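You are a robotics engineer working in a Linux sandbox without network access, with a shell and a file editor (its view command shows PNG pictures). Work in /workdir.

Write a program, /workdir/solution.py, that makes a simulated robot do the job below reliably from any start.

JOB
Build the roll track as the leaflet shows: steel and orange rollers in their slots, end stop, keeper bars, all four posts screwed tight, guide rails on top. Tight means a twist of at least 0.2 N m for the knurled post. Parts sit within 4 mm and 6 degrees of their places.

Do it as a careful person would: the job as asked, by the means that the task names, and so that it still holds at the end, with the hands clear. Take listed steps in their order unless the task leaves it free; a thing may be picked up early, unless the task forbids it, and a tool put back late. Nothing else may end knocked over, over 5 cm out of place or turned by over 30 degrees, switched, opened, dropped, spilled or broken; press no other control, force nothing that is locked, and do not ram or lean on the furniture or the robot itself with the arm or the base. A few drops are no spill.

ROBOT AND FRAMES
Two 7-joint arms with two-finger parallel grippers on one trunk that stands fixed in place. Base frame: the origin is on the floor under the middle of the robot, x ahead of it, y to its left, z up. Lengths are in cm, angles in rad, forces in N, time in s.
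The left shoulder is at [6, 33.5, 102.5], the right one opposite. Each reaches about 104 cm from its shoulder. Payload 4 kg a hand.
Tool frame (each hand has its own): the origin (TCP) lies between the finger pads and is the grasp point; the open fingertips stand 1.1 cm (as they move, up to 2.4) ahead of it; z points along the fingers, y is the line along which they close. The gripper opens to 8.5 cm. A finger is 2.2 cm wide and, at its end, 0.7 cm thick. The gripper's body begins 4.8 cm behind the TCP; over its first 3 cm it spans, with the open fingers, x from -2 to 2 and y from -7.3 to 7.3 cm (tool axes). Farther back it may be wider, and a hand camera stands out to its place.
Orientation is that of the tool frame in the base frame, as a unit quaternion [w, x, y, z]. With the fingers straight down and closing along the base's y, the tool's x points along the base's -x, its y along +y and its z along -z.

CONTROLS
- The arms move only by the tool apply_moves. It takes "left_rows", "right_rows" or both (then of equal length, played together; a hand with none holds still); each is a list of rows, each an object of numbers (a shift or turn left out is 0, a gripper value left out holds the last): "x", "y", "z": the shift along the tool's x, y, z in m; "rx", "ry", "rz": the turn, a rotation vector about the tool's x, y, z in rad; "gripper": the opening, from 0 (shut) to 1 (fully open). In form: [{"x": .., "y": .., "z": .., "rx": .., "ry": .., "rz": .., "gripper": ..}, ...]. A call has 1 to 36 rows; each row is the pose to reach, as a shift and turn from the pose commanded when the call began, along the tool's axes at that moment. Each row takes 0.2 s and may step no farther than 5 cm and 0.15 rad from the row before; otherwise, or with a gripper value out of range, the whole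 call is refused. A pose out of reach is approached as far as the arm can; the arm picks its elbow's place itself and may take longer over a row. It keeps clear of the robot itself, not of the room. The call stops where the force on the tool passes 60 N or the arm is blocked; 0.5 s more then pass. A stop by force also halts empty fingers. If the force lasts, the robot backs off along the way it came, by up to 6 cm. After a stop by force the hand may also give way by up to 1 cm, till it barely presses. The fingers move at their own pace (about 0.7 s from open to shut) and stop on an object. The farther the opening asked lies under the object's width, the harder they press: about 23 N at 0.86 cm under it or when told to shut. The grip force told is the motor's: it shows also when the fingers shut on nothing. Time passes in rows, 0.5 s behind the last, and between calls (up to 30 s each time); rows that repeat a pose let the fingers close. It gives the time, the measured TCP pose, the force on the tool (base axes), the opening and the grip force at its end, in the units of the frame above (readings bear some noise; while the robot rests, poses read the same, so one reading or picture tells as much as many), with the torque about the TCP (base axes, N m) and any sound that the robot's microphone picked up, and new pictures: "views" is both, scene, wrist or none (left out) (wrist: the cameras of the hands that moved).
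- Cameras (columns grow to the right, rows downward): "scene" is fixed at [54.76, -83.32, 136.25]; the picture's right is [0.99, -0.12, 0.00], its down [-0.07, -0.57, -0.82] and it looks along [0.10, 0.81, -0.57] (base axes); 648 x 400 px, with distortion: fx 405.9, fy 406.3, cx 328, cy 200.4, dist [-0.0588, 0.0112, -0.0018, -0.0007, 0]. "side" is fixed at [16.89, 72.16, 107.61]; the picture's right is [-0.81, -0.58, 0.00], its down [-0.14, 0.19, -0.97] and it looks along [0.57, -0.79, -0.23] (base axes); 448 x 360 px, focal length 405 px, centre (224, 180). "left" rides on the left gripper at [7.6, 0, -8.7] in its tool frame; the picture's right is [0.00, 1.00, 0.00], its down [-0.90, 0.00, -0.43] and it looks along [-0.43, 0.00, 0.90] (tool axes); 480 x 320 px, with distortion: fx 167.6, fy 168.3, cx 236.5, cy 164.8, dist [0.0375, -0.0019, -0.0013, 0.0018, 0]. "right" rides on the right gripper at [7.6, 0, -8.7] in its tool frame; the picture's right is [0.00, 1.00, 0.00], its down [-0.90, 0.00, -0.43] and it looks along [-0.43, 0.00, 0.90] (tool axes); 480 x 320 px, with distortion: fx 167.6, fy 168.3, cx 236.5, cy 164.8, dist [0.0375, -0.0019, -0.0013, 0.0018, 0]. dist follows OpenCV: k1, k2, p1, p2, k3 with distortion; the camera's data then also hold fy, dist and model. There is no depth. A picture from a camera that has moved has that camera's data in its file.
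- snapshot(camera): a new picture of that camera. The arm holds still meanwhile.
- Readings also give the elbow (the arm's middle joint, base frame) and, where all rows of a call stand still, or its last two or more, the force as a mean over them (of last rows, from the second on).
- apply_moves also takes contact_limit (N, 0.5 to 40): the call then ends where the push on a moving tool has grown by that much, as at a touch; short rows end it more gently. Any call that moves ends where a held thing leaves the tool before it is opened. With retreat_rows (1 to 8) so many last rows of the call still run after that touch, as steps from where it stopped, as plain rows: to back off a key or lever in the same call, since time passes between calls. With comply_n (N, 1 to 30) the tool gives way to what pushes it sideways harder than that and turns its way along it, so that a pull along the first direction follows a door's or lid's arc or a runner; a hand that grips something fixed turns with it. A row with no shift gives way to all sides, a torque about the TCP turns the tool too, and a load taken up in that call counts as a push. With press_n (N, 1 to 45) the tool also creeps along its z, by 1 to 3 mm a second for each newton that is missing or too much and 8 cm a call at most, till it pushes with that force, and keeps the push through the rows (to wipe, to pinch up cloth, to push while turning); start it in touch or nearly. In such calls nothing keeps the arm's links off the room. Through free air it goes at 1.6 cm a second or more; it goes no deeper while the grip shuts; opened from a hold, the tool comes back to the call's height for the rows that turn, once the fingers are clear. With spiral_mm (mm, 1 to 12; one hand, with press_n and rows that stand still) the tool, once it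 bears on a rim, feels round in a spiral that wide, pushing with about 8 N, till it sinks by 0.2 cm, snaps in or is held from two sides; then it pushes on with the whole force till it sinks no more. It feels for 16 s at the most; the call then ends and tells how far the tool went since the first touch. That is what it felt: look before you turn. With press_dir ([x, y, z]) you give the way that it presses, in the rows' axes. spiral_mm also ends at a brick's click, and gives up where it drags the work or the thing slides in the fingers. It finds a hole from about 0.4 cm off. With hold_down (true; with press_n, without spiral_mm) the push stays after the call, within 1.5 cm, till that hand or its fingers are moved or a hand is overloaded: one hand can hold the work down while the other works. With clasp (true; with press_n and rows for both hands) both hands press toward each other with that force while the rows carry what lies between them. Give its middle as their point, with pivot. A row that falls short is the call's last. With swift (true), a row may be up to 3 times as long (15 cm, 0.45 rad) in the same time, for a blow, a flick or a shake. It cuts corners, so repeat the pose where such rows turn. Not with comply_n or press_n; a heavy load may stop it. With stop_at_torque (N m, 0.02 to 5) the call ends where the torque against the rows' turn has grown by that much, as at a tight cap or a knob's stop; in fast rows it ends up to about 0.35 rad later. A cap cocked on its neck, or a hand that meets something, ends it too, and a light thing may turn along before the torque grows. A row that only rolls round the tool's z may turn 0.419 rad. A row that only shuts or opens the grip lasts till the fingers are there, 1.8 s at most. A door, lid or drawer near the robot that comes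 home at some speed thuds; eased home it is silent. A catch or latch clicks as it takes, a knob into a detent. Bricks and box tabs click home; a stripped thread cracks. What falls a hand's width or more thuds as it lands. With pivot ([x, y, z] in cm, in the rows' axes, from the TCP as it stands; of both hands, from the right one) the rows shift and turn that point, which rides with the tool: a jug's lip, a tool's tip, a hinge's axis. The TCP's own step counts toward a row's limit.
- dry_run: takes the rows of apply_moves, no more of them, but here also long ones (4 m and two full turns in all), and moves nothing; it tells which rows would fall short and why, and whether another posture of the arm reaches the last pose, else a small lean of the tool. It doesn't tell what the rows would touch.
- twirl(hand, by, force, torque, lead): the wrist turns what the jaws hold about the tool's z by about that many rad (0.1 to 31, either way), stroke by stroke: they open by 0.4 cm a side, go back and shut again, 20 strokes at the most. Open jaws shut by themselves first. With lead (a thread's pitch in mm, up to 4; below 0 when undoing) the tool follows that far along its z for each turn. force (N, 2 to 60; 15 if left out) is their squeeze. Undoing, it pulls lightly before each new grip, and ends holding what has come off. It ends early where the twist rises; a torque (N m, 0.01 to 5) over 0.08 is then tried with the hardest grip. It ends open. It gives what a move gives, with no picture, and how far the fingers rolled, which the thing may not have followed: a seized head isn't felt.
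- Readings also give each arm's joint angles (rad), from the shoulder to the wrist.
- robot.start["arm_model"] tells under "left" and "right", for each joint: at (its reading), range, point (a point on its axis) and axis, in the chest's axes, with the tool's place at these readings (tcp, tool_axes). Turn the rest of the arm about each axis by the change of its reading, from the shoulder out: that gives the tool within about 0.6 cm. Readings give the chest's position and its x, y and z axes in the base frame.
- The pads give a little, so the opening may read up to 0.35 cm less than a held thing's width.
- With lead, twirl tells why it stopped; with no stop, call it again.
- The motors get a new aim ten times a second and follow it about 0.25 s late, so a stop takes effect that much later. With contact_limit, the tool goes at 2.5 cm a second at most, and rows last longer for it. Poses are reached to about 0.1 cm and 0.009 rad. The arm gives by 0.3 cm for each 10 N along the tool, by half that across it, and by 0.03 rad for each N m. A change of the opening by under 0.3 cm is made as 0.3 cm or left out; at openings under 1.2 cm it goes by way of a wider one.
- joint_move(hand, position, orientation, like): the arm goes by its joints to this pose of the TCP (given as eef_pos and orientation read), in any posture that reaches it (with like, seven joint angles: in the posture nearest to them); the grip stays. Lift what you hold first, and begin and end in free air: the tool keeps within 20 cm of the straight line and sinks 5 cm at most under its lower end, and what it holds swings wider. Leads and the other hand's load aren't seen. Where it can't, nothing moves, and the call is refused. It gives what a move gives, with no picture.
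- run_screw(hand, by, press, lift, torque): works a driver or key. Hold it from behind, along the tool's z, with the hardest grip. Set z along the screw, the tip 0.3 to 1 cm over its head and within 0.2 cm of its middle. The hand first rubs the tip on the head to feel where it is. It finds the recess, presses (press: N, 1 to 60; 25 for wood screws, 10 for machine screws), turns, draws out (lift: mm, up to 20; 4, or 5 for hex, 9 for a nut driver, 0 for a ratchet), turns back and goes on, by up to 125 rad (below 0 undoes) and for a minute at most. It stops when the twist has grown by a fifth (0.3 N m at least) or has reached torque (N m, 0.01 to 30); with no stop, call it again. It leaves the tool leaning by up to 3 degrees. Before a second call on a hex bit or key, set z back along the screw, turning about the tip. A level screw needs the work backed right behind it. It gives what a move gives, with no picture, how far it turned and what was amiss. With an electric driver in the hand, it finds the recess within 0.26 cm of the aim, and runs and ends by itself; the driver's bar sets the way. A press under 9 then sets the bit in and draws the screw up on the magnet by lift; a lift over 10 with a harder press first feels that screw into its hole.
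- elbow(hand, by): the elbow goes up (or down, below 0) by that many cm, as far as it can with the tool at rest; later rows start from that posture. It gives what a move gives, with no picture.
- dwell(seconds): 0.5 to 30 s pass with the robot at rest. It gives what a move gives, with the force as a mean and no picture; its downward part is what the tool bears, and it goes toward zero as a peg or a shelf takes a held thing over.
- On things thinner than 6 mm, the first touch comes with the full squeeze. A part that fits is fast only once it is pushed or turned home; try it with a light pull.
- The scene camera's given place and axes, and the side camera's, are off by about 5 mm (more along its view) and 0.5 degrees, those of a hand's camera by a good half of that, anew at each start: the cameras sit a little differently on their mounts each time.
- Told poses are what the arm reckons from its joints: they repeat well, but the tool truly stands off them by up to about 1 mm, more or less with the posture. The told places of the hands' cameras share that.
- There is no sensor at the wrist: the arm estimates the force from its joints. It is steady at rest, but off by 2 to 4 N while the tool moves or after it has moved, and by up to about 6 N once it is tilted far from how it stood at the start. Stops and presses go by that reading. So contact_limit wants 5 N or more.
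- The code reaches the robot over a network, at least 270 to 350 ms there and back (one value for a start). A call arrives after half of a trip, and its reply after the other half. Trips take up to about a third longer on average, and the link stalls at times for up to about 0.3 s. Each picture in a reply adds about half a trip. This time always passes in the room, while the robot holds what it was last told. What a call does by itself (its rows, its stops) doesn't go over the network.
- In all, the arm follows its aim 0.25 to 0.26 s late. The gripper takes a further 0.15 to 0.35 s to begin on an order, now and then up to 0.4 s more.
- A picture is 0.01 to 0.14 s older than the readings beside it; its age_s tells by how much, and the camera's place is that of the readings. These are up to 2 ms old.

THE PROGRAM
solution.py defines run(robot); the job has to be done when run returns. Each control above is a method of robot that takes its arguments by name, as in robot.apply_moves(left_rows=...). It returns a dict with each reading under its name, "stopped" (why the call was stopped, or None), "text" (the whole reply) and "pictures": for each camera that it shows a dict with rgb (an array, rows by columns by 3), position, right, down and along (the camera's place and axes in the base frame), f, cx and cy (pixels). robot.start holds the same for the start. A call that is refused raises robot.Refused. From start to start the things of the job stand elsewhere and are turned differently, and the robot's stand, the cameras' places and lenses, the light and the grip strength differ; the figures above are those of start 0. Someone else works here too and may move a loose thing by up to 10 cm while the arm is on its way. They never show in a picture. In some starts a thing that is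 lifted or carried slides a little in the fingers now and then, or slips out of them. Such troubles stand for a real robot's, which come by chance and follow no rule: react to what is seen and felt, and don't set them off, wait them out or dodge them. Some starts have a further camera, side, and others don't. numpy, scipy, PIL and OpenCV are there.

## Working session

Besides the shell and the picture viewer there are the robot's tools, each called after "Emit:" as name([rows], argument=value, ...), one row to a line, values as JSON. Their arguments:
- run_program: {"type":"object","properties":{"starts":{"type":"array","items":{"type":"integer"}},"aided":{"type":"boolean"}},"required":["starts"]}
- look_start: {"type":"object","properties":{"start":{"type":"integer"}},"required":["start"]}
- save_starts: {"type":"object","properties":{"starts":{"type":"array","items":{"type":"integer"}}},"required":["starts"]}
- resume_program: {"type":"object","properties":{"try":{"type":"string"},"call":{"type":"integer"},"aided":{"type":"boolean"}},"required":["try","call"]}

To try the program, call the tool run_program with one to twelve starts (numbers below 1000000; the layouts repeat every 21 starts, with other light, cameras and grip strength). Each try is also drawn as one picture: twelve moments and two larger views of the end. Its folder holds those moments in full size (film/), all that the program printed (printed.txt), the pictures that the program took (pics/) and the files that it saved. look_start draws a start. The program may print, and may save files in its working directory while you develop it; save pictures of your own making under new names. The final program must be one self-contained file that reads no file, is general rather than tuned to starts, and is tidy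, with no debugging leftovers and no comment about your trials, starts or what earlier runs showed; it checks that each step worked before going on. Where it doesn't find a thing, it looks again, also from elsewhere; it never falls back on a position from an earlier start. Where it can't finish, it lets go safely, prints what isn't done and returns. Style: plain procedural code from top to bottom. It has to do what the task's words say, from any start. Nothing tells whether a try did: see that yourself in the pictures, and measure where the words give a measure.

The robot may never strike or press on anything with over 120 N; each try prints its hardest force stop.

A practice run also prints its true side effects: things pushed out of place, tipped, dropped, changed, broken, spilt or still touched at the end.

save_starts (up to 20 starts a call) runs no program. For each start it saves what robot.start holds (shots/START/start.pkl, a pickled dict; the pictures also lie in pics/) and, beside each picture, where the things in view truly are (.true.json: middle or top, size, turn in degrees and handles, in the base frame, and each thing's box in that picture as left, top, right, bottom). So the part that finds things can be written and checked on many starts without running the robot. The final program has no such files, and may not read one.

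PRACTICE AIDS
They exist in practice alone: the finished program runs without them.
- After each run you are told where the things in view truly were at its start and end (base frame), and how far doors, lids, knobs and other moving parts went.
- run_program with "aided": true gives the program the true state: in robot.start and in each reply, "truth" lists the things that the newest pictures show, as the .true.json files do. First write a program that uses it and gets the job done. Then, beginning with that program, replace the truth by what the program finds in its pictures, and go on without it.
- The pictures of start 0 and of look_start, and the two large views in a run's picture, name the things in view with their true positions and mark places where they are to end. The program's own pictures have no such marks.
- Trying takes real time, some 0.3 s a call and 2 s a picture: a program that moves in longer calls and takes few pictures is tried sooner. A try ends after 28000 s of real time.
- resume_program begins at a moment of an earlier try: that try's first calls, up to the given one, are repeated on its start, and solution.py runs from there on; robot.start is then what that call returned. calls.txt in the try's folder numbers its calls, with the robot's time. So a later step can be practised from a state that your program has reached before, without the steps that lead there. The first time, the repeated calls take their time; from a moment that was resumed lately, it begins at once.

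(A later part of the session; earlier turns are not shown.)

View /workdir/pics/m6.png

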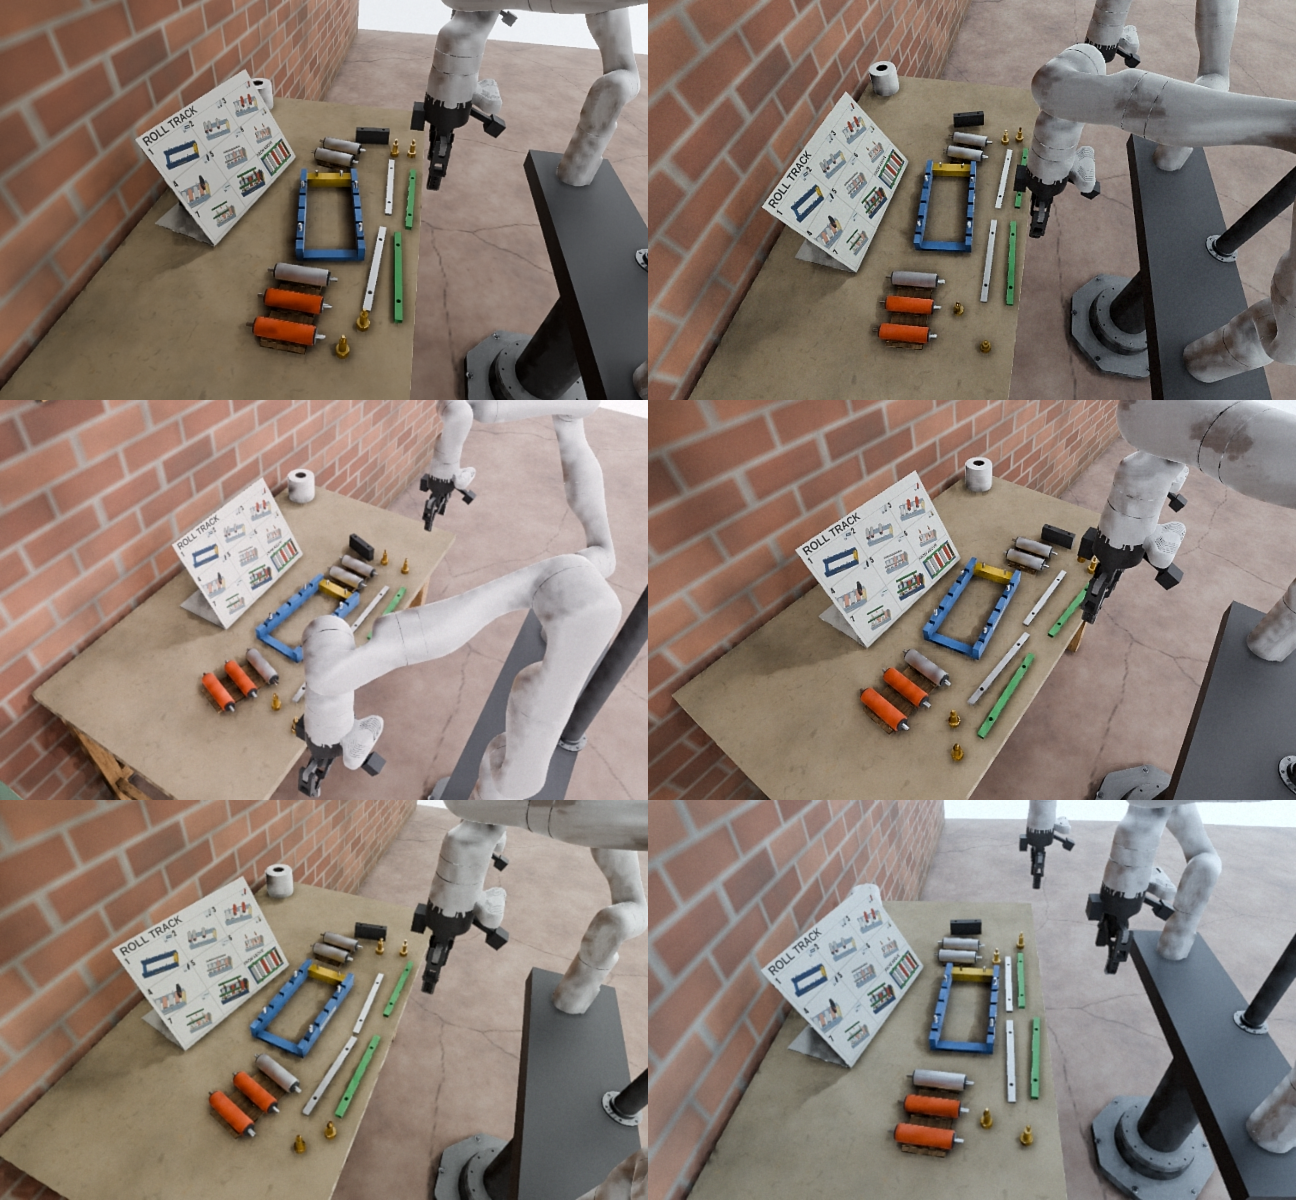

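View /workdir/pics/m12.png

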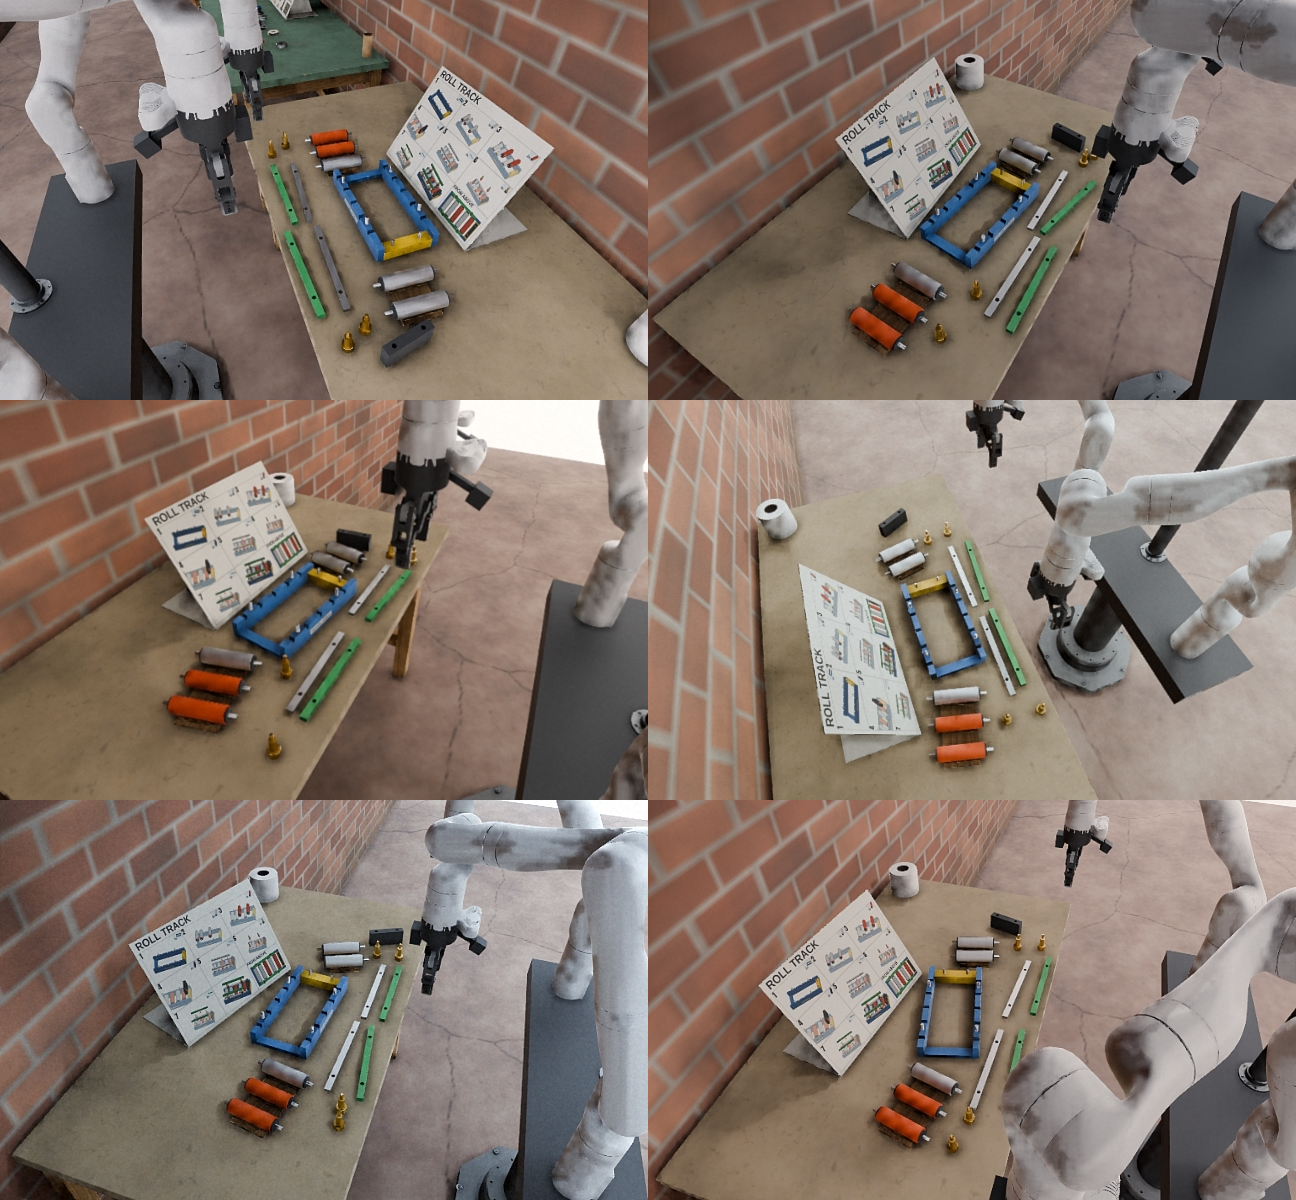

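```bash
cd /workdir; cat > dev.py <<'E'
import numpy as np, cv2, pickle, json
def K(p): return np.array([[p['f'],0,p['cx']],[0,p.get('fy',p['f']),p['cy']],[0,0,1.]])
def Rc(p): return np.array([p['right'],p['down'],p['along']],float)
def ray(p,uv):
    uv=np.array(uv,float).reshape(-1,1,2)
    n=cv2.undistortPoints(uv,K(p),np.array(p.get('dist',np.zeros(5)),float)).reshape(-1,2)
    return np.c_[n,np.ones(len(n))]@Rc(p)
def onplane(p,uv,z):
    d=ray(p,uv); o=np.array(p['position']); return o+d*((z-o[2])/d[:,2:3])
def proj(p,X):
    X=np.array(X,float).reshape(-1,3); c=(X-np.array(p['position']))@Rc(p).T
    return cv2.projectPoints(c,np.zeros(3),np.zeros(3),K(p),np.array(p.get('dist',np.zeros(5)),float))[0].reshape(-1,2)
def tri(ps,uvs):
    A=np.zeros((3,3));b=np.zeros(3)
    for p,uv in zip(ps,uvs):
        d=ray(p,uv)[0];d/=np.linalg.norm(d);M=np.eye(3)-np.outer(d,d);A+=M;b+=M@np.array(p['position'])
    return np.linalg.solve(A,b)
def start(s): return pickle.load(open(f'/workdir/shots/{s}/start.pkl','rb'))
E
python3 -c "
from dev import *
S=start(0);p=S['pictures']['scene'];q=S['pictures']['side']
print(onplane(p,[(474,247),(385,163),(538,230)],74))
print(tri([p,q],[(443,74),(21,112)]),tri([p,q],[(558,132),(135,103)]))
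S=start(1);p=S['pictures']['scene']
print(onplane(p,[(875-648,247),(962-648,163)],74))
im=np.hstack([cv2.resize(start(0)['pictures']['scene']['rgb'][60:260,370:570],None,fx=4,fy=4,interpolation=cv2.INTER_CUBIC),cv2.resize(start(6)['pictures']['scene']['rgb'][60:260,120:320],None,fx=4,fy=4,interpolation=cv2.INTER_CUBIC)])
cv2.imwrite('pics/a.png',im[:,:,::-1])
"
```

```text
[[ 96.87308155 -17.84032009  74.        ]
 [ 85.5038469   22.79670915  74.        ]
 [115.30614816 -13.97601612  74.        ]]
[101.55696959  26.8624845  100.72971274] [111.5331254  -13.83837627 101.00885925]
[[ 98.61567685  22.12470168  74.        ]
 [ 90.36029404 -18.76624365  74.        ]]
```

View /workdir/pics/a.png

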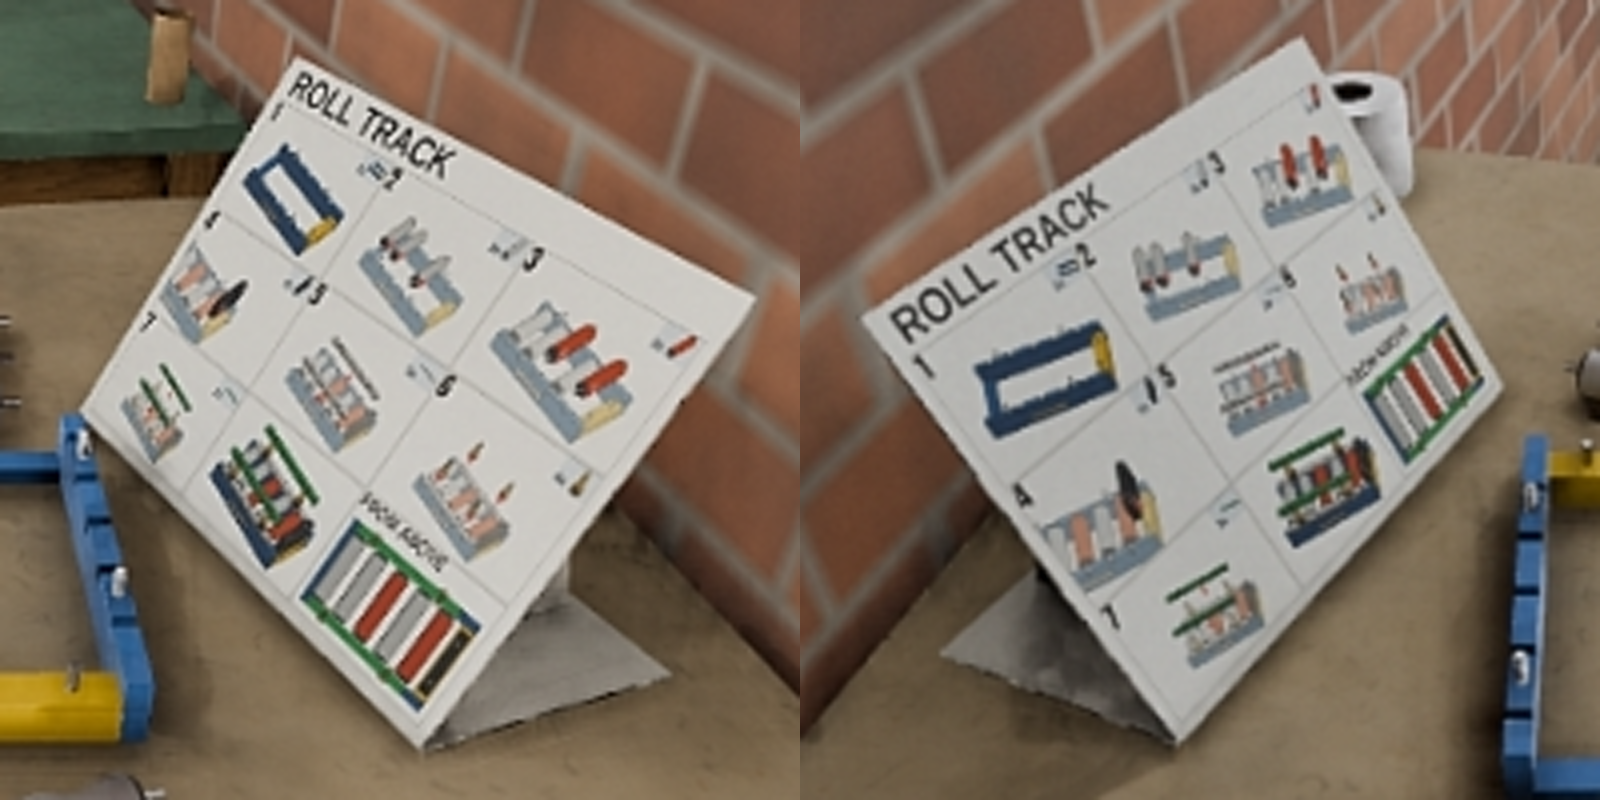

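```bash
cd /workdir; cat > lib0.py <<'E'
import numpy as np, pickle
from scipy.spatial.transform import Rotation as Rot
S={}
def upd(r):
    S['r']=r; return r
def pose(h):
    r=S['r']; q=r[h+'_orientation']
    return np.array(r[h+'_eef_pos'],float), Rot.from_quat([q[1],q[2],q[3],q[0]]).as_matrix()
def down(yaw=0.):
    return Rot.from_euler('z',yaw).as_matrix()@np.diag([-1.,1,-1])
def rows_to(h,p,R,g=None,step=4.5,turn=.14):
    p0,R0=pose(h); d=R0.T@(np.array(p,float)-p0); w=Rot.from_matrix(R0.T@R).as_rotvec()
    n=int(max(1,np.ceil(np.linalg.norm(d)/step),np.ceil(np.linalg.norm(w)/turn)))
    rows=[]
    for i in range(1,n+1):
        a=d*i/n/100;b=w*i/n
        row=dict(x=a[0],y=a[1],z=a[2],rx=b[0],ry=b[1],rz=b[2])
        if g is not None: row['gripper']=g
        rows.append({k:float(v) for k,v in row.items()})
    return rows
def go(robot,h,p,R,g=None,step=4.5,**kw):
    rows=rows_to(h,p,R,g,step)
    r=upd(robot.apply_moves(**{h+'_rows':rows},**kw))
    print('go',h,np.round(p,2),'->',r[h+'_eef_pos'],r[h+'_orientation'],r['stopped'],'F',r[h+'_ft_force'],'w',r[h+'_width'],'t',r['clock'])
    return r
def snap(robot,c,name):
    r=robot.snapshot(camera=c); p=r['pictures'][c]
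    pickle.dump((p,{k:v for k,v in r.items() if k!='pictures'}),open(name+'.pkl','wb'))
    return p
CAM=np.array([7.6,0,-8.7])
E
cat lib0.py > solution.py; cat >> solution.py <<'E'
def run(robot):
    upd(robot.start)
    print([k for k in dir(robot) if not k.startswith('_')])
    h='right'
    go(robot,'left',[44,35,105],down())
    for i,(p,yaw) in enumerate([([66,-30,100],0),([68,-8,100],0),([70,-8,88],0),([70,8,88],0),([76,-9,85],np.pi/2*0.0),([63,-36,86],0),([74,-42,86],0),([74,-26,86],0),([60,-14,84],0)]):
        go(robot,h,[p[0],p[1],max(p[2],pose(h)[0][2])],down(yaw))
        r=go(robot,h,p,down(yaw))
        snap(robot,h,f'a{i}')
    print(r['text'])
    go(robot,h,[65,-10,102],down())
    bl=np.array([85.5,22.8,74]);br=np.array([96.9,-17.8,74]);tl=np.array([101.5,26.9,100.7])
    u=(br-bl);v=tl-bl;n=np.cross(u,v);n/=np.linalg.norm(n);print(n)
    uu=u/np.linalg.norm(u);vv=np.cross(n,uu)
    C=np.array([uu,-vv,-n]).T
    Ct=np.array([[0,1,0],[-.9026,0,-.4305],[-.4305,0,.9026]]).T
    R=C@Ct.T
    go(robot,h,[65,-10,102],down(1.5))
    go(robot,h,[65,-10,102],down(3.0))
    print(S['r']['right_joint angles'])
    k=0
    for b in (.68,.38,.1):
        for a in (.83,.5,.2):
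            c=bl+a*u+(b-.05)*v+n*17
            if b<.2: c=c+n*2
            go(robot,h,c-R@CAM,R,contact_limit=15) if k>=6 else go(robot,h,c-R@CAM,R)
            snap(robot,h,f'l{k}');k+=1
            if k==6: break
        if k==6: break
    snap(robot,'scene','s')
E
```

```text
(no output)
```

Emit:
run_program(starts=[0], aided=true)

```text
start 0: the program ran to its end; ended at 49 s after 44 calls; force stops 0; side effects: none; picture: runs/003_start0/film.png
truly, at the start (base frame, cm): track frame middle [75.7, 1.3, 77.3], turned -97.0 degrees; steel roller middle [74.5, 22.7, 76.4], turned -99.0 degrees; steel roller middle [74.3, -30.3, 76.4], turned -77.0 degrees; rubber brake roller middle [76.7, 36.5, 76.4], turned -99.0 degrees; steel roller middle [72.7, -23.5, 76.4], turned -77.0 degrees; rubber brake roller middle [75.6, 29.6, 76.4], turned -99.0 degrees; end stop middle [76.0, -41.9, 76.5], turned -71.0 degrees; keeper bar middle [61.4, 17.1, 74.4], turned -82.0 degrees; guide rail middle [55.7, 15.2, 74.6], turned -87.0 degrees; keeper bar middle [60.4, -14.1, 74.4], turned -88.0 degrees; guide rail middle [56.1, -12.4, 74.6], turned -92.0 degrees; knurled post middle [65.6, 38.8, 77.0], turned -103.0 degrees; knurled post middle [64.6, -39.9, 77.0], turned -75.0 degrees; knurled post middle [60.2, 33.2, 77.0], turned -106.0 degrees; knurled post middle [62.7, -31.7, 77.0], turned -68.0 degrees; short roller rack middle [73.5, -26.8, 74.5], turned -77.0 degrees
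truly, at the end (base frame, cm): track frame middle [75.7, 1.3, 77.3], turned -97.0 degrees; steel roller middle [74.5, 22.7, 76.4], turned -99.0 degrees; steel roller middle [74.3, -30.3, 76.4], turned -77.0 degrees; rubber brake roller middle [76.7, 36.5, 76.4], turned -99.0 degrees; steel roller middle [72.7, -23.5, 76.4], turned -77.0 degrees; rubber brake roller middle [75.6, 29.6, 76.4], turned -99.0 degrees; end stop middle [76.0, -41.9, 76.5], turned -71.0 degrees; keeper bar middle [61.4, 17.1, 74.4], turned -82.0 degrees; guide rail middle [55.7, 15.2, 74.6], turned -87.0 degrees; keeper bar middle [60.4, -14.1, 74.4], turned -88.0 degrees; guide rail middle [56.1, -12.4, 74.6], turned -92.0 degrees; knurled post middle [65.6, 38.8, 77.0], turned -103.0 degrees; knurled post middle [64.6, -39.9, 77.0], turned -75.0 degrees; knurled post middle [60.2, 33.2, 77.0], turned -106.0 degrees; knurled post middle [62.7, -31.7, 77.0], turned -68.0 degrees; short roller rack middle [73.5, -26.8, 74.5], turned -77.0 degrees
 [0.0, -0.001, 1.0, -0.003] None F [-1.0, 0.3, 0.1] w 8.53 t 26.1
go right [ 74.   -26.    86.06] -> [74.09, -26.16, 85.98] [0.001, 0.002, 1.0, -0.002] None F [-1.9, 0.6, 1.2] w 8.53 t 28.5
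go right [ 74 -26  86] -> [73.94, -25.94, 86.03] [0.001, 0.001, 1.0, 0.0] None F [-0.6, 0.3, 0.6] w 8.53 t 29.6
go right [ 60.   -14.    86.03] -> [59.93, -13.97, 86.15] [0.0, -0.003, 1.0, 0.003] None F [-0.8, 0.0, 0.4] w 8.53 t 32.0
go right [ 60 -14  84] -> [59.98, -14.01, 83.98] [-0.001, 0.002, 1.0, -0.001] None F [-1.7, 0.4, 0.9] w 8.53 t 33.1
clock: 33.1
left_eef_pos: [43.98, 34.96, 105.01]
left_orientation: [0.0, 0.001, 1.0, -0.001]
left_ft_force: [0.6, 0.3, 0.5]
left_ft_torque: [-0.12, 0.15, -0.02]
left_width: 8.53
left_grasp_force: 0.1
left_joint angles: [-0.593, 0.243, -0.679, 1.627, 0.154, 1.328, 3.033]
left_elbow: [13.7, 39.0, 143.4]
right_eef_pos: [59.98, -14.01, 83.98]
right_orientation: [-0.001, 0.002, 1.0, -0.001]
right_ft_force: [-1.7, 0.4, 0.9]
right_ft_torque: [-0.16, -0.37, 0.05]
right_width: 8.53
right_grasp_force: 0.1
right_joint angles: [-0.112, 1.044, -1.002, 1.286, 0.871, 1.264, 2.234]
right_elbow: [41.8, -37.8, 124.08]
right joints allow a turn about the tool's z of: [6.283, -0.873]
chest position: [0.0, 0.01, 102.48]
chest axes: [[1.0, 0.0, 0.0], [0.0, 1.0, 0.0], [0.0, 0.0, 1.0]]
go right [ 65 -10 102] -> [64.97, -10.06, 102.0] [0.0, 0.001, 1.0, 0.002] None F [-0.5, 0.7, -0.6] w 8.53 t 35.4
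[-0.81882565 -0.22991656  0.52598758]
go right [ 65 -10 102] -> [65.02, -10.06, 101.94] [0.0, -0.33, 0.944, 0.001] None F [-1.5, -0.3, 1.5] w 8.53 t 38.2
go right [ 65 -10 102] -> [64.92, -10.03, 101.97] [0.004, -0.339, 0.941, -0.001] None F [-0.8, 0.1, 1.4] w 8.53 t 39.2
[0.127, 1.213, -1.909, 0.604, 1.642, 2.049, 3.058]
go right [ 98.65 -10.11  91.26] -> [64.95, -10.06, 101.83] [0.004, -0.339, 0.941, -0.001] None F [-0.9, 0.0, 1.8] w 8.53 t 40.2
go right [94.89  3.29 91.26] -> [64.94, -10.03, 101.86] [0.006, -0.343, 0.939, -0.007] None F [-1.0, 0.1, 1.9] w 8.53 t 41.7
go right [91.47 15.47 91.26] -> [64.93, -9.91, 101.74] [0.005, -0.343, 0.939, -0.007] None F [-0.9, 0.0, 2.2] w 8.53 t 43.1
go right [ 93.85 -11.34  83.25] -> [65.0, -10.0, 101.51] [0.011, -0.349, 0.937, -0.015] None F [-0.5, 0.9, 1.5] w 8.53 t 44.6
go right [90.09  2.06 83.25] -> [65.02, -9.88, 101.43] [0.013, -0.354, 0.935, -0.02] None F [-1.5, 0.9, 1.6] w 8.53 t 46.1
go right [86.67 14.24 83.25] -> [65.01, -9.75, 101.26] [0.015, -0.358, 0.933, -0.026] None F [-0.5, 0.9, 1.8] w 8.53 t 47.6
```

```bash
cd /workdir; ls runs/003_start0 runs/003_start0/pics | head -70; head -30 runs/003_start0/printed.txt; head -20 runs/003_start0/calls.txt; python3 -c "
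from dev import *
ims=[cv2.resize(pickle.load(open(f'runs/003_start0/a{i}.pkl','rb'))[0]['rgb'],None,fx=2,fy=2,interpolation=cv2.INTER_CUBIC)[:,:,::-1] for i in range(9)]
cv2.imwrite('pics/a.png',np.vstack([np.hstack(ims[0:2]),np.hstack(ims[2:4])]))
cv2.imwrite('pics/b.png',np.vstack([np.hstack(ims[4:6]),np.hstack(ims[7:9])]))
"
```

```text
runs/003_start0:
a0.pkl
a1.pkl
a2.pkl
a3.pkl
a4.pkl
a5.pkl
a6.pkl
a7.pkl
a8.pkl
calls.txt
film
film.png
l0.pkl
l1.pkl
l2.pkl
l3.pkl
l4.pkl
l5.pkl
pics
printed.txt
s.pkl
solution.py

runs/003_start0/pics:
000_left.json
000_left.png
000_right.json
000_right.png
000_scene.json
000_scene.png
000_side.json
000_side.png
005_right.json
005_right.png
008_right.json
008_right.png
012_right.json
012_right.png
015_right.json
015_right.png
019_right.json
019_right.png
023_right.json
023_right.png
026_right.json
026_right.png
030_right.json
030_right.png
033_right.json
033_right.png
039_right.json
039_right.png
042_right.json
042_right.png
044_right.json
044_right.png
046_right.json
046_right.png
049_right.json
049_right.png
051_right.json
051_right.png
052_scene.json
052_scene.png
['Refused', 'start']
go left [ 44  35 105] -> [43.98, 34.96, 104.99] [0.0, 0.001, 1.0, -0.002] None F [1.8, -1.4, 1.5] w 8.53 t 2.0
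go right [ 66.   -30.   104.41] -> [65.98, -30.05, 104.39] [-0.003, -0.001, 1.0, 0.001] None F [-2.9, 1.0, 0.8] w 8.53 t 3.9
go right [ 66 -30 100] -> [65.97, -30.05, 99.98] [0.004, 0.004, 1.0, -0.001] None F [-0.2, 0.8, 1.6] w 8.53 t 5.2
go right [ 68  -8 100] -> [67.96, -7.95, 100.09] [-0.002, -0.002, 1.0, 0.001] None F [-1.9, 0.2, 1.1] w 8.53 t 7.7
go right [ 68  -8 100] -> [68.01, -8.05, 99.96] [-0.002, -0.002, 1.0, 0.002] None F [-1.7, 0.6, 1.6] w 8.53 t 8.7
go right [70.   -8.   99.96] -> [69.25, -7.96, 99.82] [0.003, 0.002, 1.0, -0.001] None F [-1.2, 0.7, 1.4] w 8.53 t 10.5
go right [70 -8 88] -> [69.98, -8.02, 88.02] [0.002, -0.002, 1.0, 0.0] None F [-0.5, -0.5, 2.4] w 8.53 t 12.2
go right [70.    8.   88.02] -> [69.88, -0.09, 88.06] [0.003, -0.001, 1.0, 0.002] None F [-1.5, 0.3, 0.1] w 8.53 t 14.4
go right [70  8 88] -> [69.7, 0.76, 87.95] [0.007, -0.001, 1.0, 0.002] None F [-1.5, 0.6, 0.1] w 8.53 t 15.5
go right [76.   -9.   87.95] -> [71.1, -1.74, 87.9] [0.009, -0.001, 1.0, 0.002] None F [-0.6, -0.3, 0.8] w 8.53 t 17.1
go right [76 -9 85] -> [72.46, -4.29, 86.87] [0.009, 0.0, 1.0, 0.005] None F [-1.3, 2.0, 1.4] w 8.53 t 18.6
go right [ 63.   -36.    86.87] -> [62.91, -35.94, 87.01] [0.002, 0.0, 1.0, 0.002] None F [-1.4, 1.1, -0.2] w 8.53 t 22.2
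go right [ 63 -36  86] -> [63.09, -36.04, 85.91] [-0.004, 0.001, 1.0, -0.003] None F [-1.1, 0.5, 0.8] w 8.53 t 23.2
go right [ 74 -42  86] -> [73.99, -41.95, 86.03] [-0.001, -0.001, 1.0, 0.003] None F [-1.5, 0.5, -0.2] w 8.53 t 25.1
go right [ 74 -42  86] -> [74.01, -41.98, 86.06] [0.0, -0.001, 1.0, -0.003] None F [-1.0, 0.3, 0.1] w 8.53 t 26.1
go right [ 74.   -26.    86.06] -> [74.09, -26.16, 85.98] [0.001, 0.002, 1.0, -0.002] None F [-1.9, 0.6, 1.2] w 8.53 t 28.5
go right [ 74 -26  86] -> [73.94, -25.94, 86.03] [0.001, 0.001, 1.0, 0.0] None F [-0.6, 0.3, 0.6] w 8.53 t 29.6
go right [ 60.   -14.    86.03] -> [59.93, -13.97, 86.15] [0.0, -0.003, 1.0, 0.003] None F [-0.8, 0.0, 0.4] w 8.53 t 32.0
go right [ 60 -14  84] -> [59.98, -14.01, 83.98] [-0.001, 0.002, 1.0, -0.001] None F [-1.7, 0.4, 0.9] w 8.53 t 33.1
clock: 33.1
left_eef_pos: [43.98, 34.96, 105.01]
left_orientation: [0.0, 0.001, 1.0, -0.001]
left_ft_force: [0.6, 0.3, 0.5]
left_ft_torque: [-0.12, 0.15, -0.02]
left_width: 8.53
left_grasp_force: 0.1
left_joint angles: [-0.593, 0.243, -0.679, 1.627, 0.154, 1.328, 3.033]
left_elbow: [13.7, 39.0, 143.4]
right_eef_pos: [59.98, -14.01, 83.98]
1 2.0 s apply_moves
2 3.9 s apply_moves
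3 5.2 s apply_moves
4 5.5 s snapshot
5 7.7 s apply_moves
6 8.7 s apply_moves
7 9.0 s snapshot
8 10.5 s apply_moves
9 12.2 s apply_moves
10 12.5 s snapshot
11 14.4 s apply_moves
12 15.5 s apply_moves
13 15.8 s snapshot
14 17.1 s apply_moves
15 18.6 s apply_moves
16 19.0 s snapshot
17 22.2 s apply_moves
18 23.2 s apply_moves
19 23.5 s snapshot
20 25.1 s apply_moves
```

View /workdir/pics/a.png

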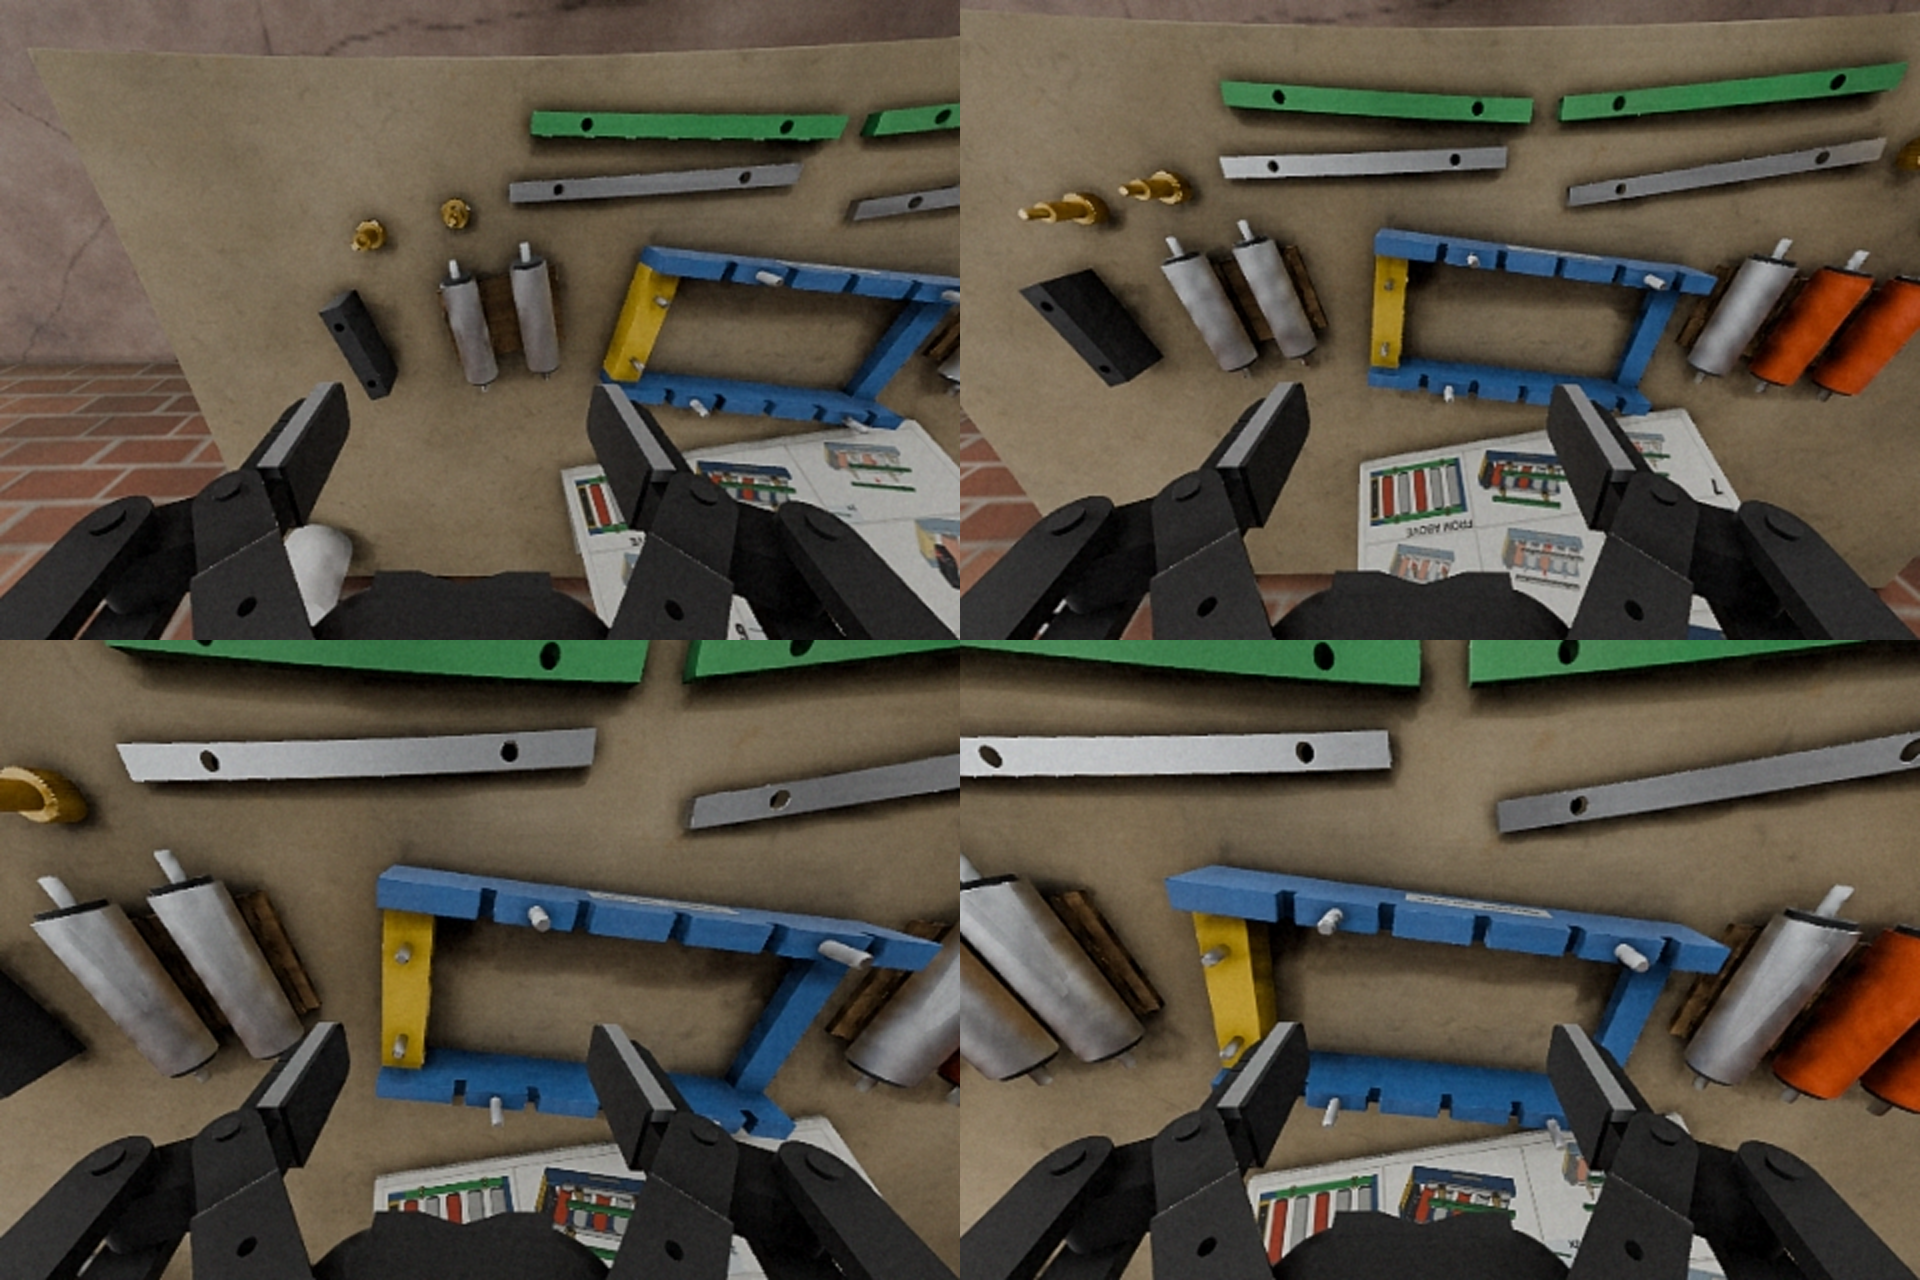

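View /workdir/pics/b.png

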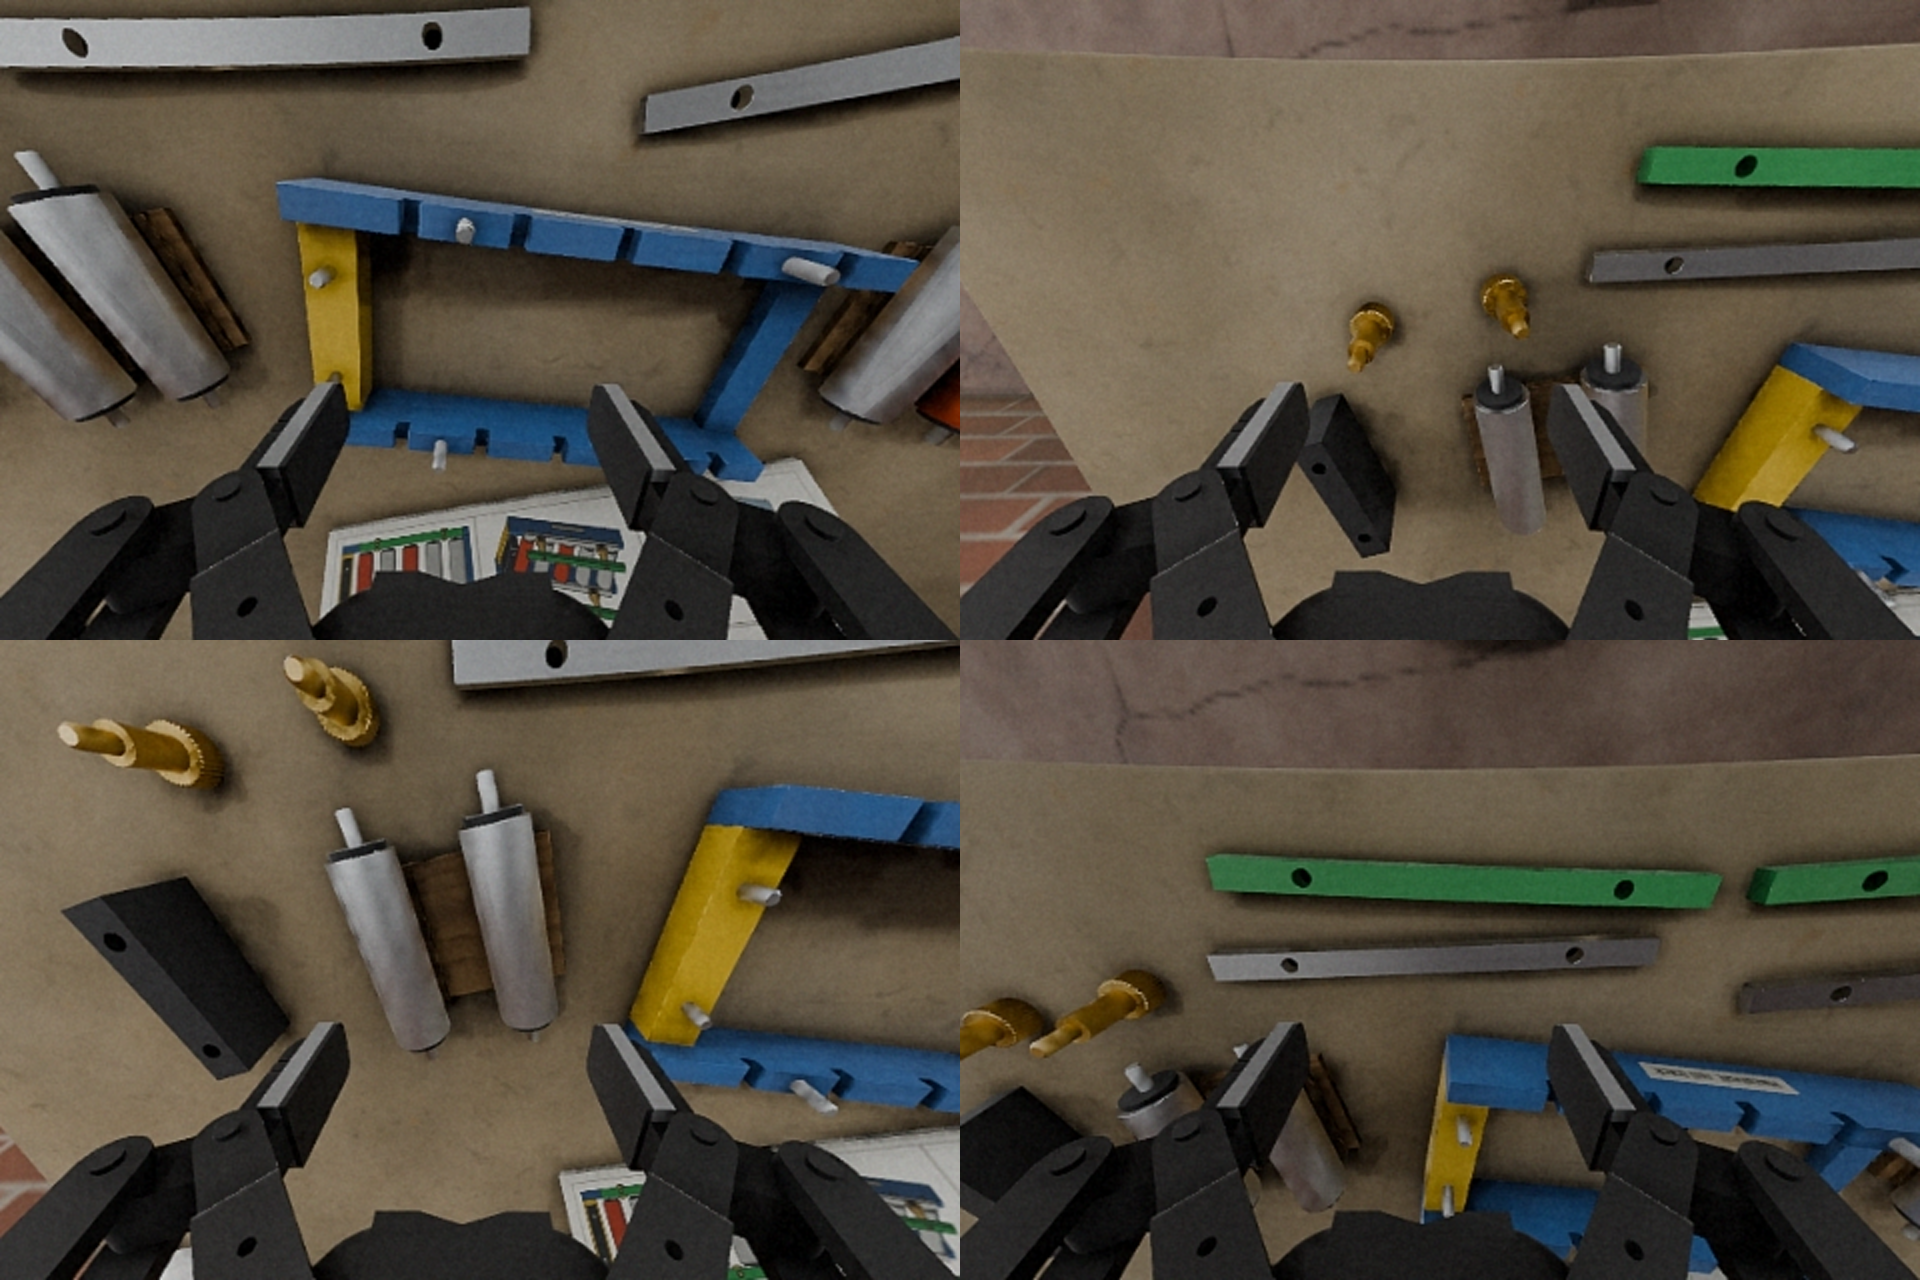

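```bash
cd /workdir; cat >> lib0.py <<'E'
def ori(yaw,lean=0.):
    return Rot.from_euler('z',yaw).as_matrix()@Rot.from_euler('y',-lean).as_matrix()@np.diag([1.,-1,-1])
D=np.radians
E
cat lib0.py > solution.py; cat >> solution.py <<'E'
def run(robot):
    upd(robot.start)
    h='right'
    go(robot,'left',[44,38,105],ori(D(90)))
    go(robot,'left',[44,38,105],ori(0))
    go(robot,h,[50,-25,100],ori(D(90)))
    go(robot,h,[55,-20,100],ori(0,D(30)))
    print(S['r']['right_joint angles'],S['r']['left_joint angles'])
    bl=np.array([85.5,22.8,74]);br=np.array([96.9,-17.8,74]);tl=np.array([101.5,26.9,100.7])
    u=(br-bl);v=tl-bl;n=np.cross(u,v);n/=np.linalg.norm(n)
    R=ori(D(15),D(62))
    k=0
    go(robot,h,[70,-12,98],R)
    for b in (.76,.47,.2):
        for a in (.83,.5):
            c=bl+a*u+b*v+n*15
            p=c-R@CAM
            if b<.3: p[2]=max(p[2],83); 
            print('clear',(p-bl)@n)
            p+=n*max(0,4.5-(p-bl)@n)
            if b<.3: R=ori(D(15),D(50)); p=bl+a*u+b*v+n*17-R@CAM; p[2]=max(p[2],84.5); p+=n*max(0,4.5-(p-bl)@n)
            go(robot,h,p,R,g=0.)
            snap(robot,h,f'l{k}');k+=1
    go(robot,h,[70,-12,98],ori(0,D(30)),g=1.)
    for i,p in enumerate([[70,-8,92],[72,-10,85],[72,0,85],[80,-5,85],[60,-33,84],[73,-41,84]]):
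        go(robot,h,p,ori(0,D(30)))
        snap(robot,h,f'f{i}')
    go(robot,h,[60,-35,100],ori(0,D(30)))
    h='left';R=ori(D(15),D(62))
    go(robot,h,[70,20,98],R)
    for b in (.76,.47,.2):
        for a in (.17,):
            c=bl+a*u+b*v+n*15
            p=c-R@CAM
            p+=n*max(0,4.5-(p-bl)@n)
            if b<.3: R=ori(D(15),D(50)); p=bl+a*u+b*v+n*17-R@CAM; p[2]=max(p[2],84.5); p+=n*max(0,4.5-(p-bl)@n)
            go(robot,h,p,R,g=0.)
            snap(robot,h,f'l{k}');k+=1
    go(robot,h,[70,20,98],ori(0,D(30)),g=1.)
    for i,p in enumerate([[72,10,85],[80,10,85]]):
        go(robot,h,p,ori(0,D(30)))
        snap(robot,h,f'f{i+6}')
    print(S['r']['text'])
E
```

```text
(no output)
```

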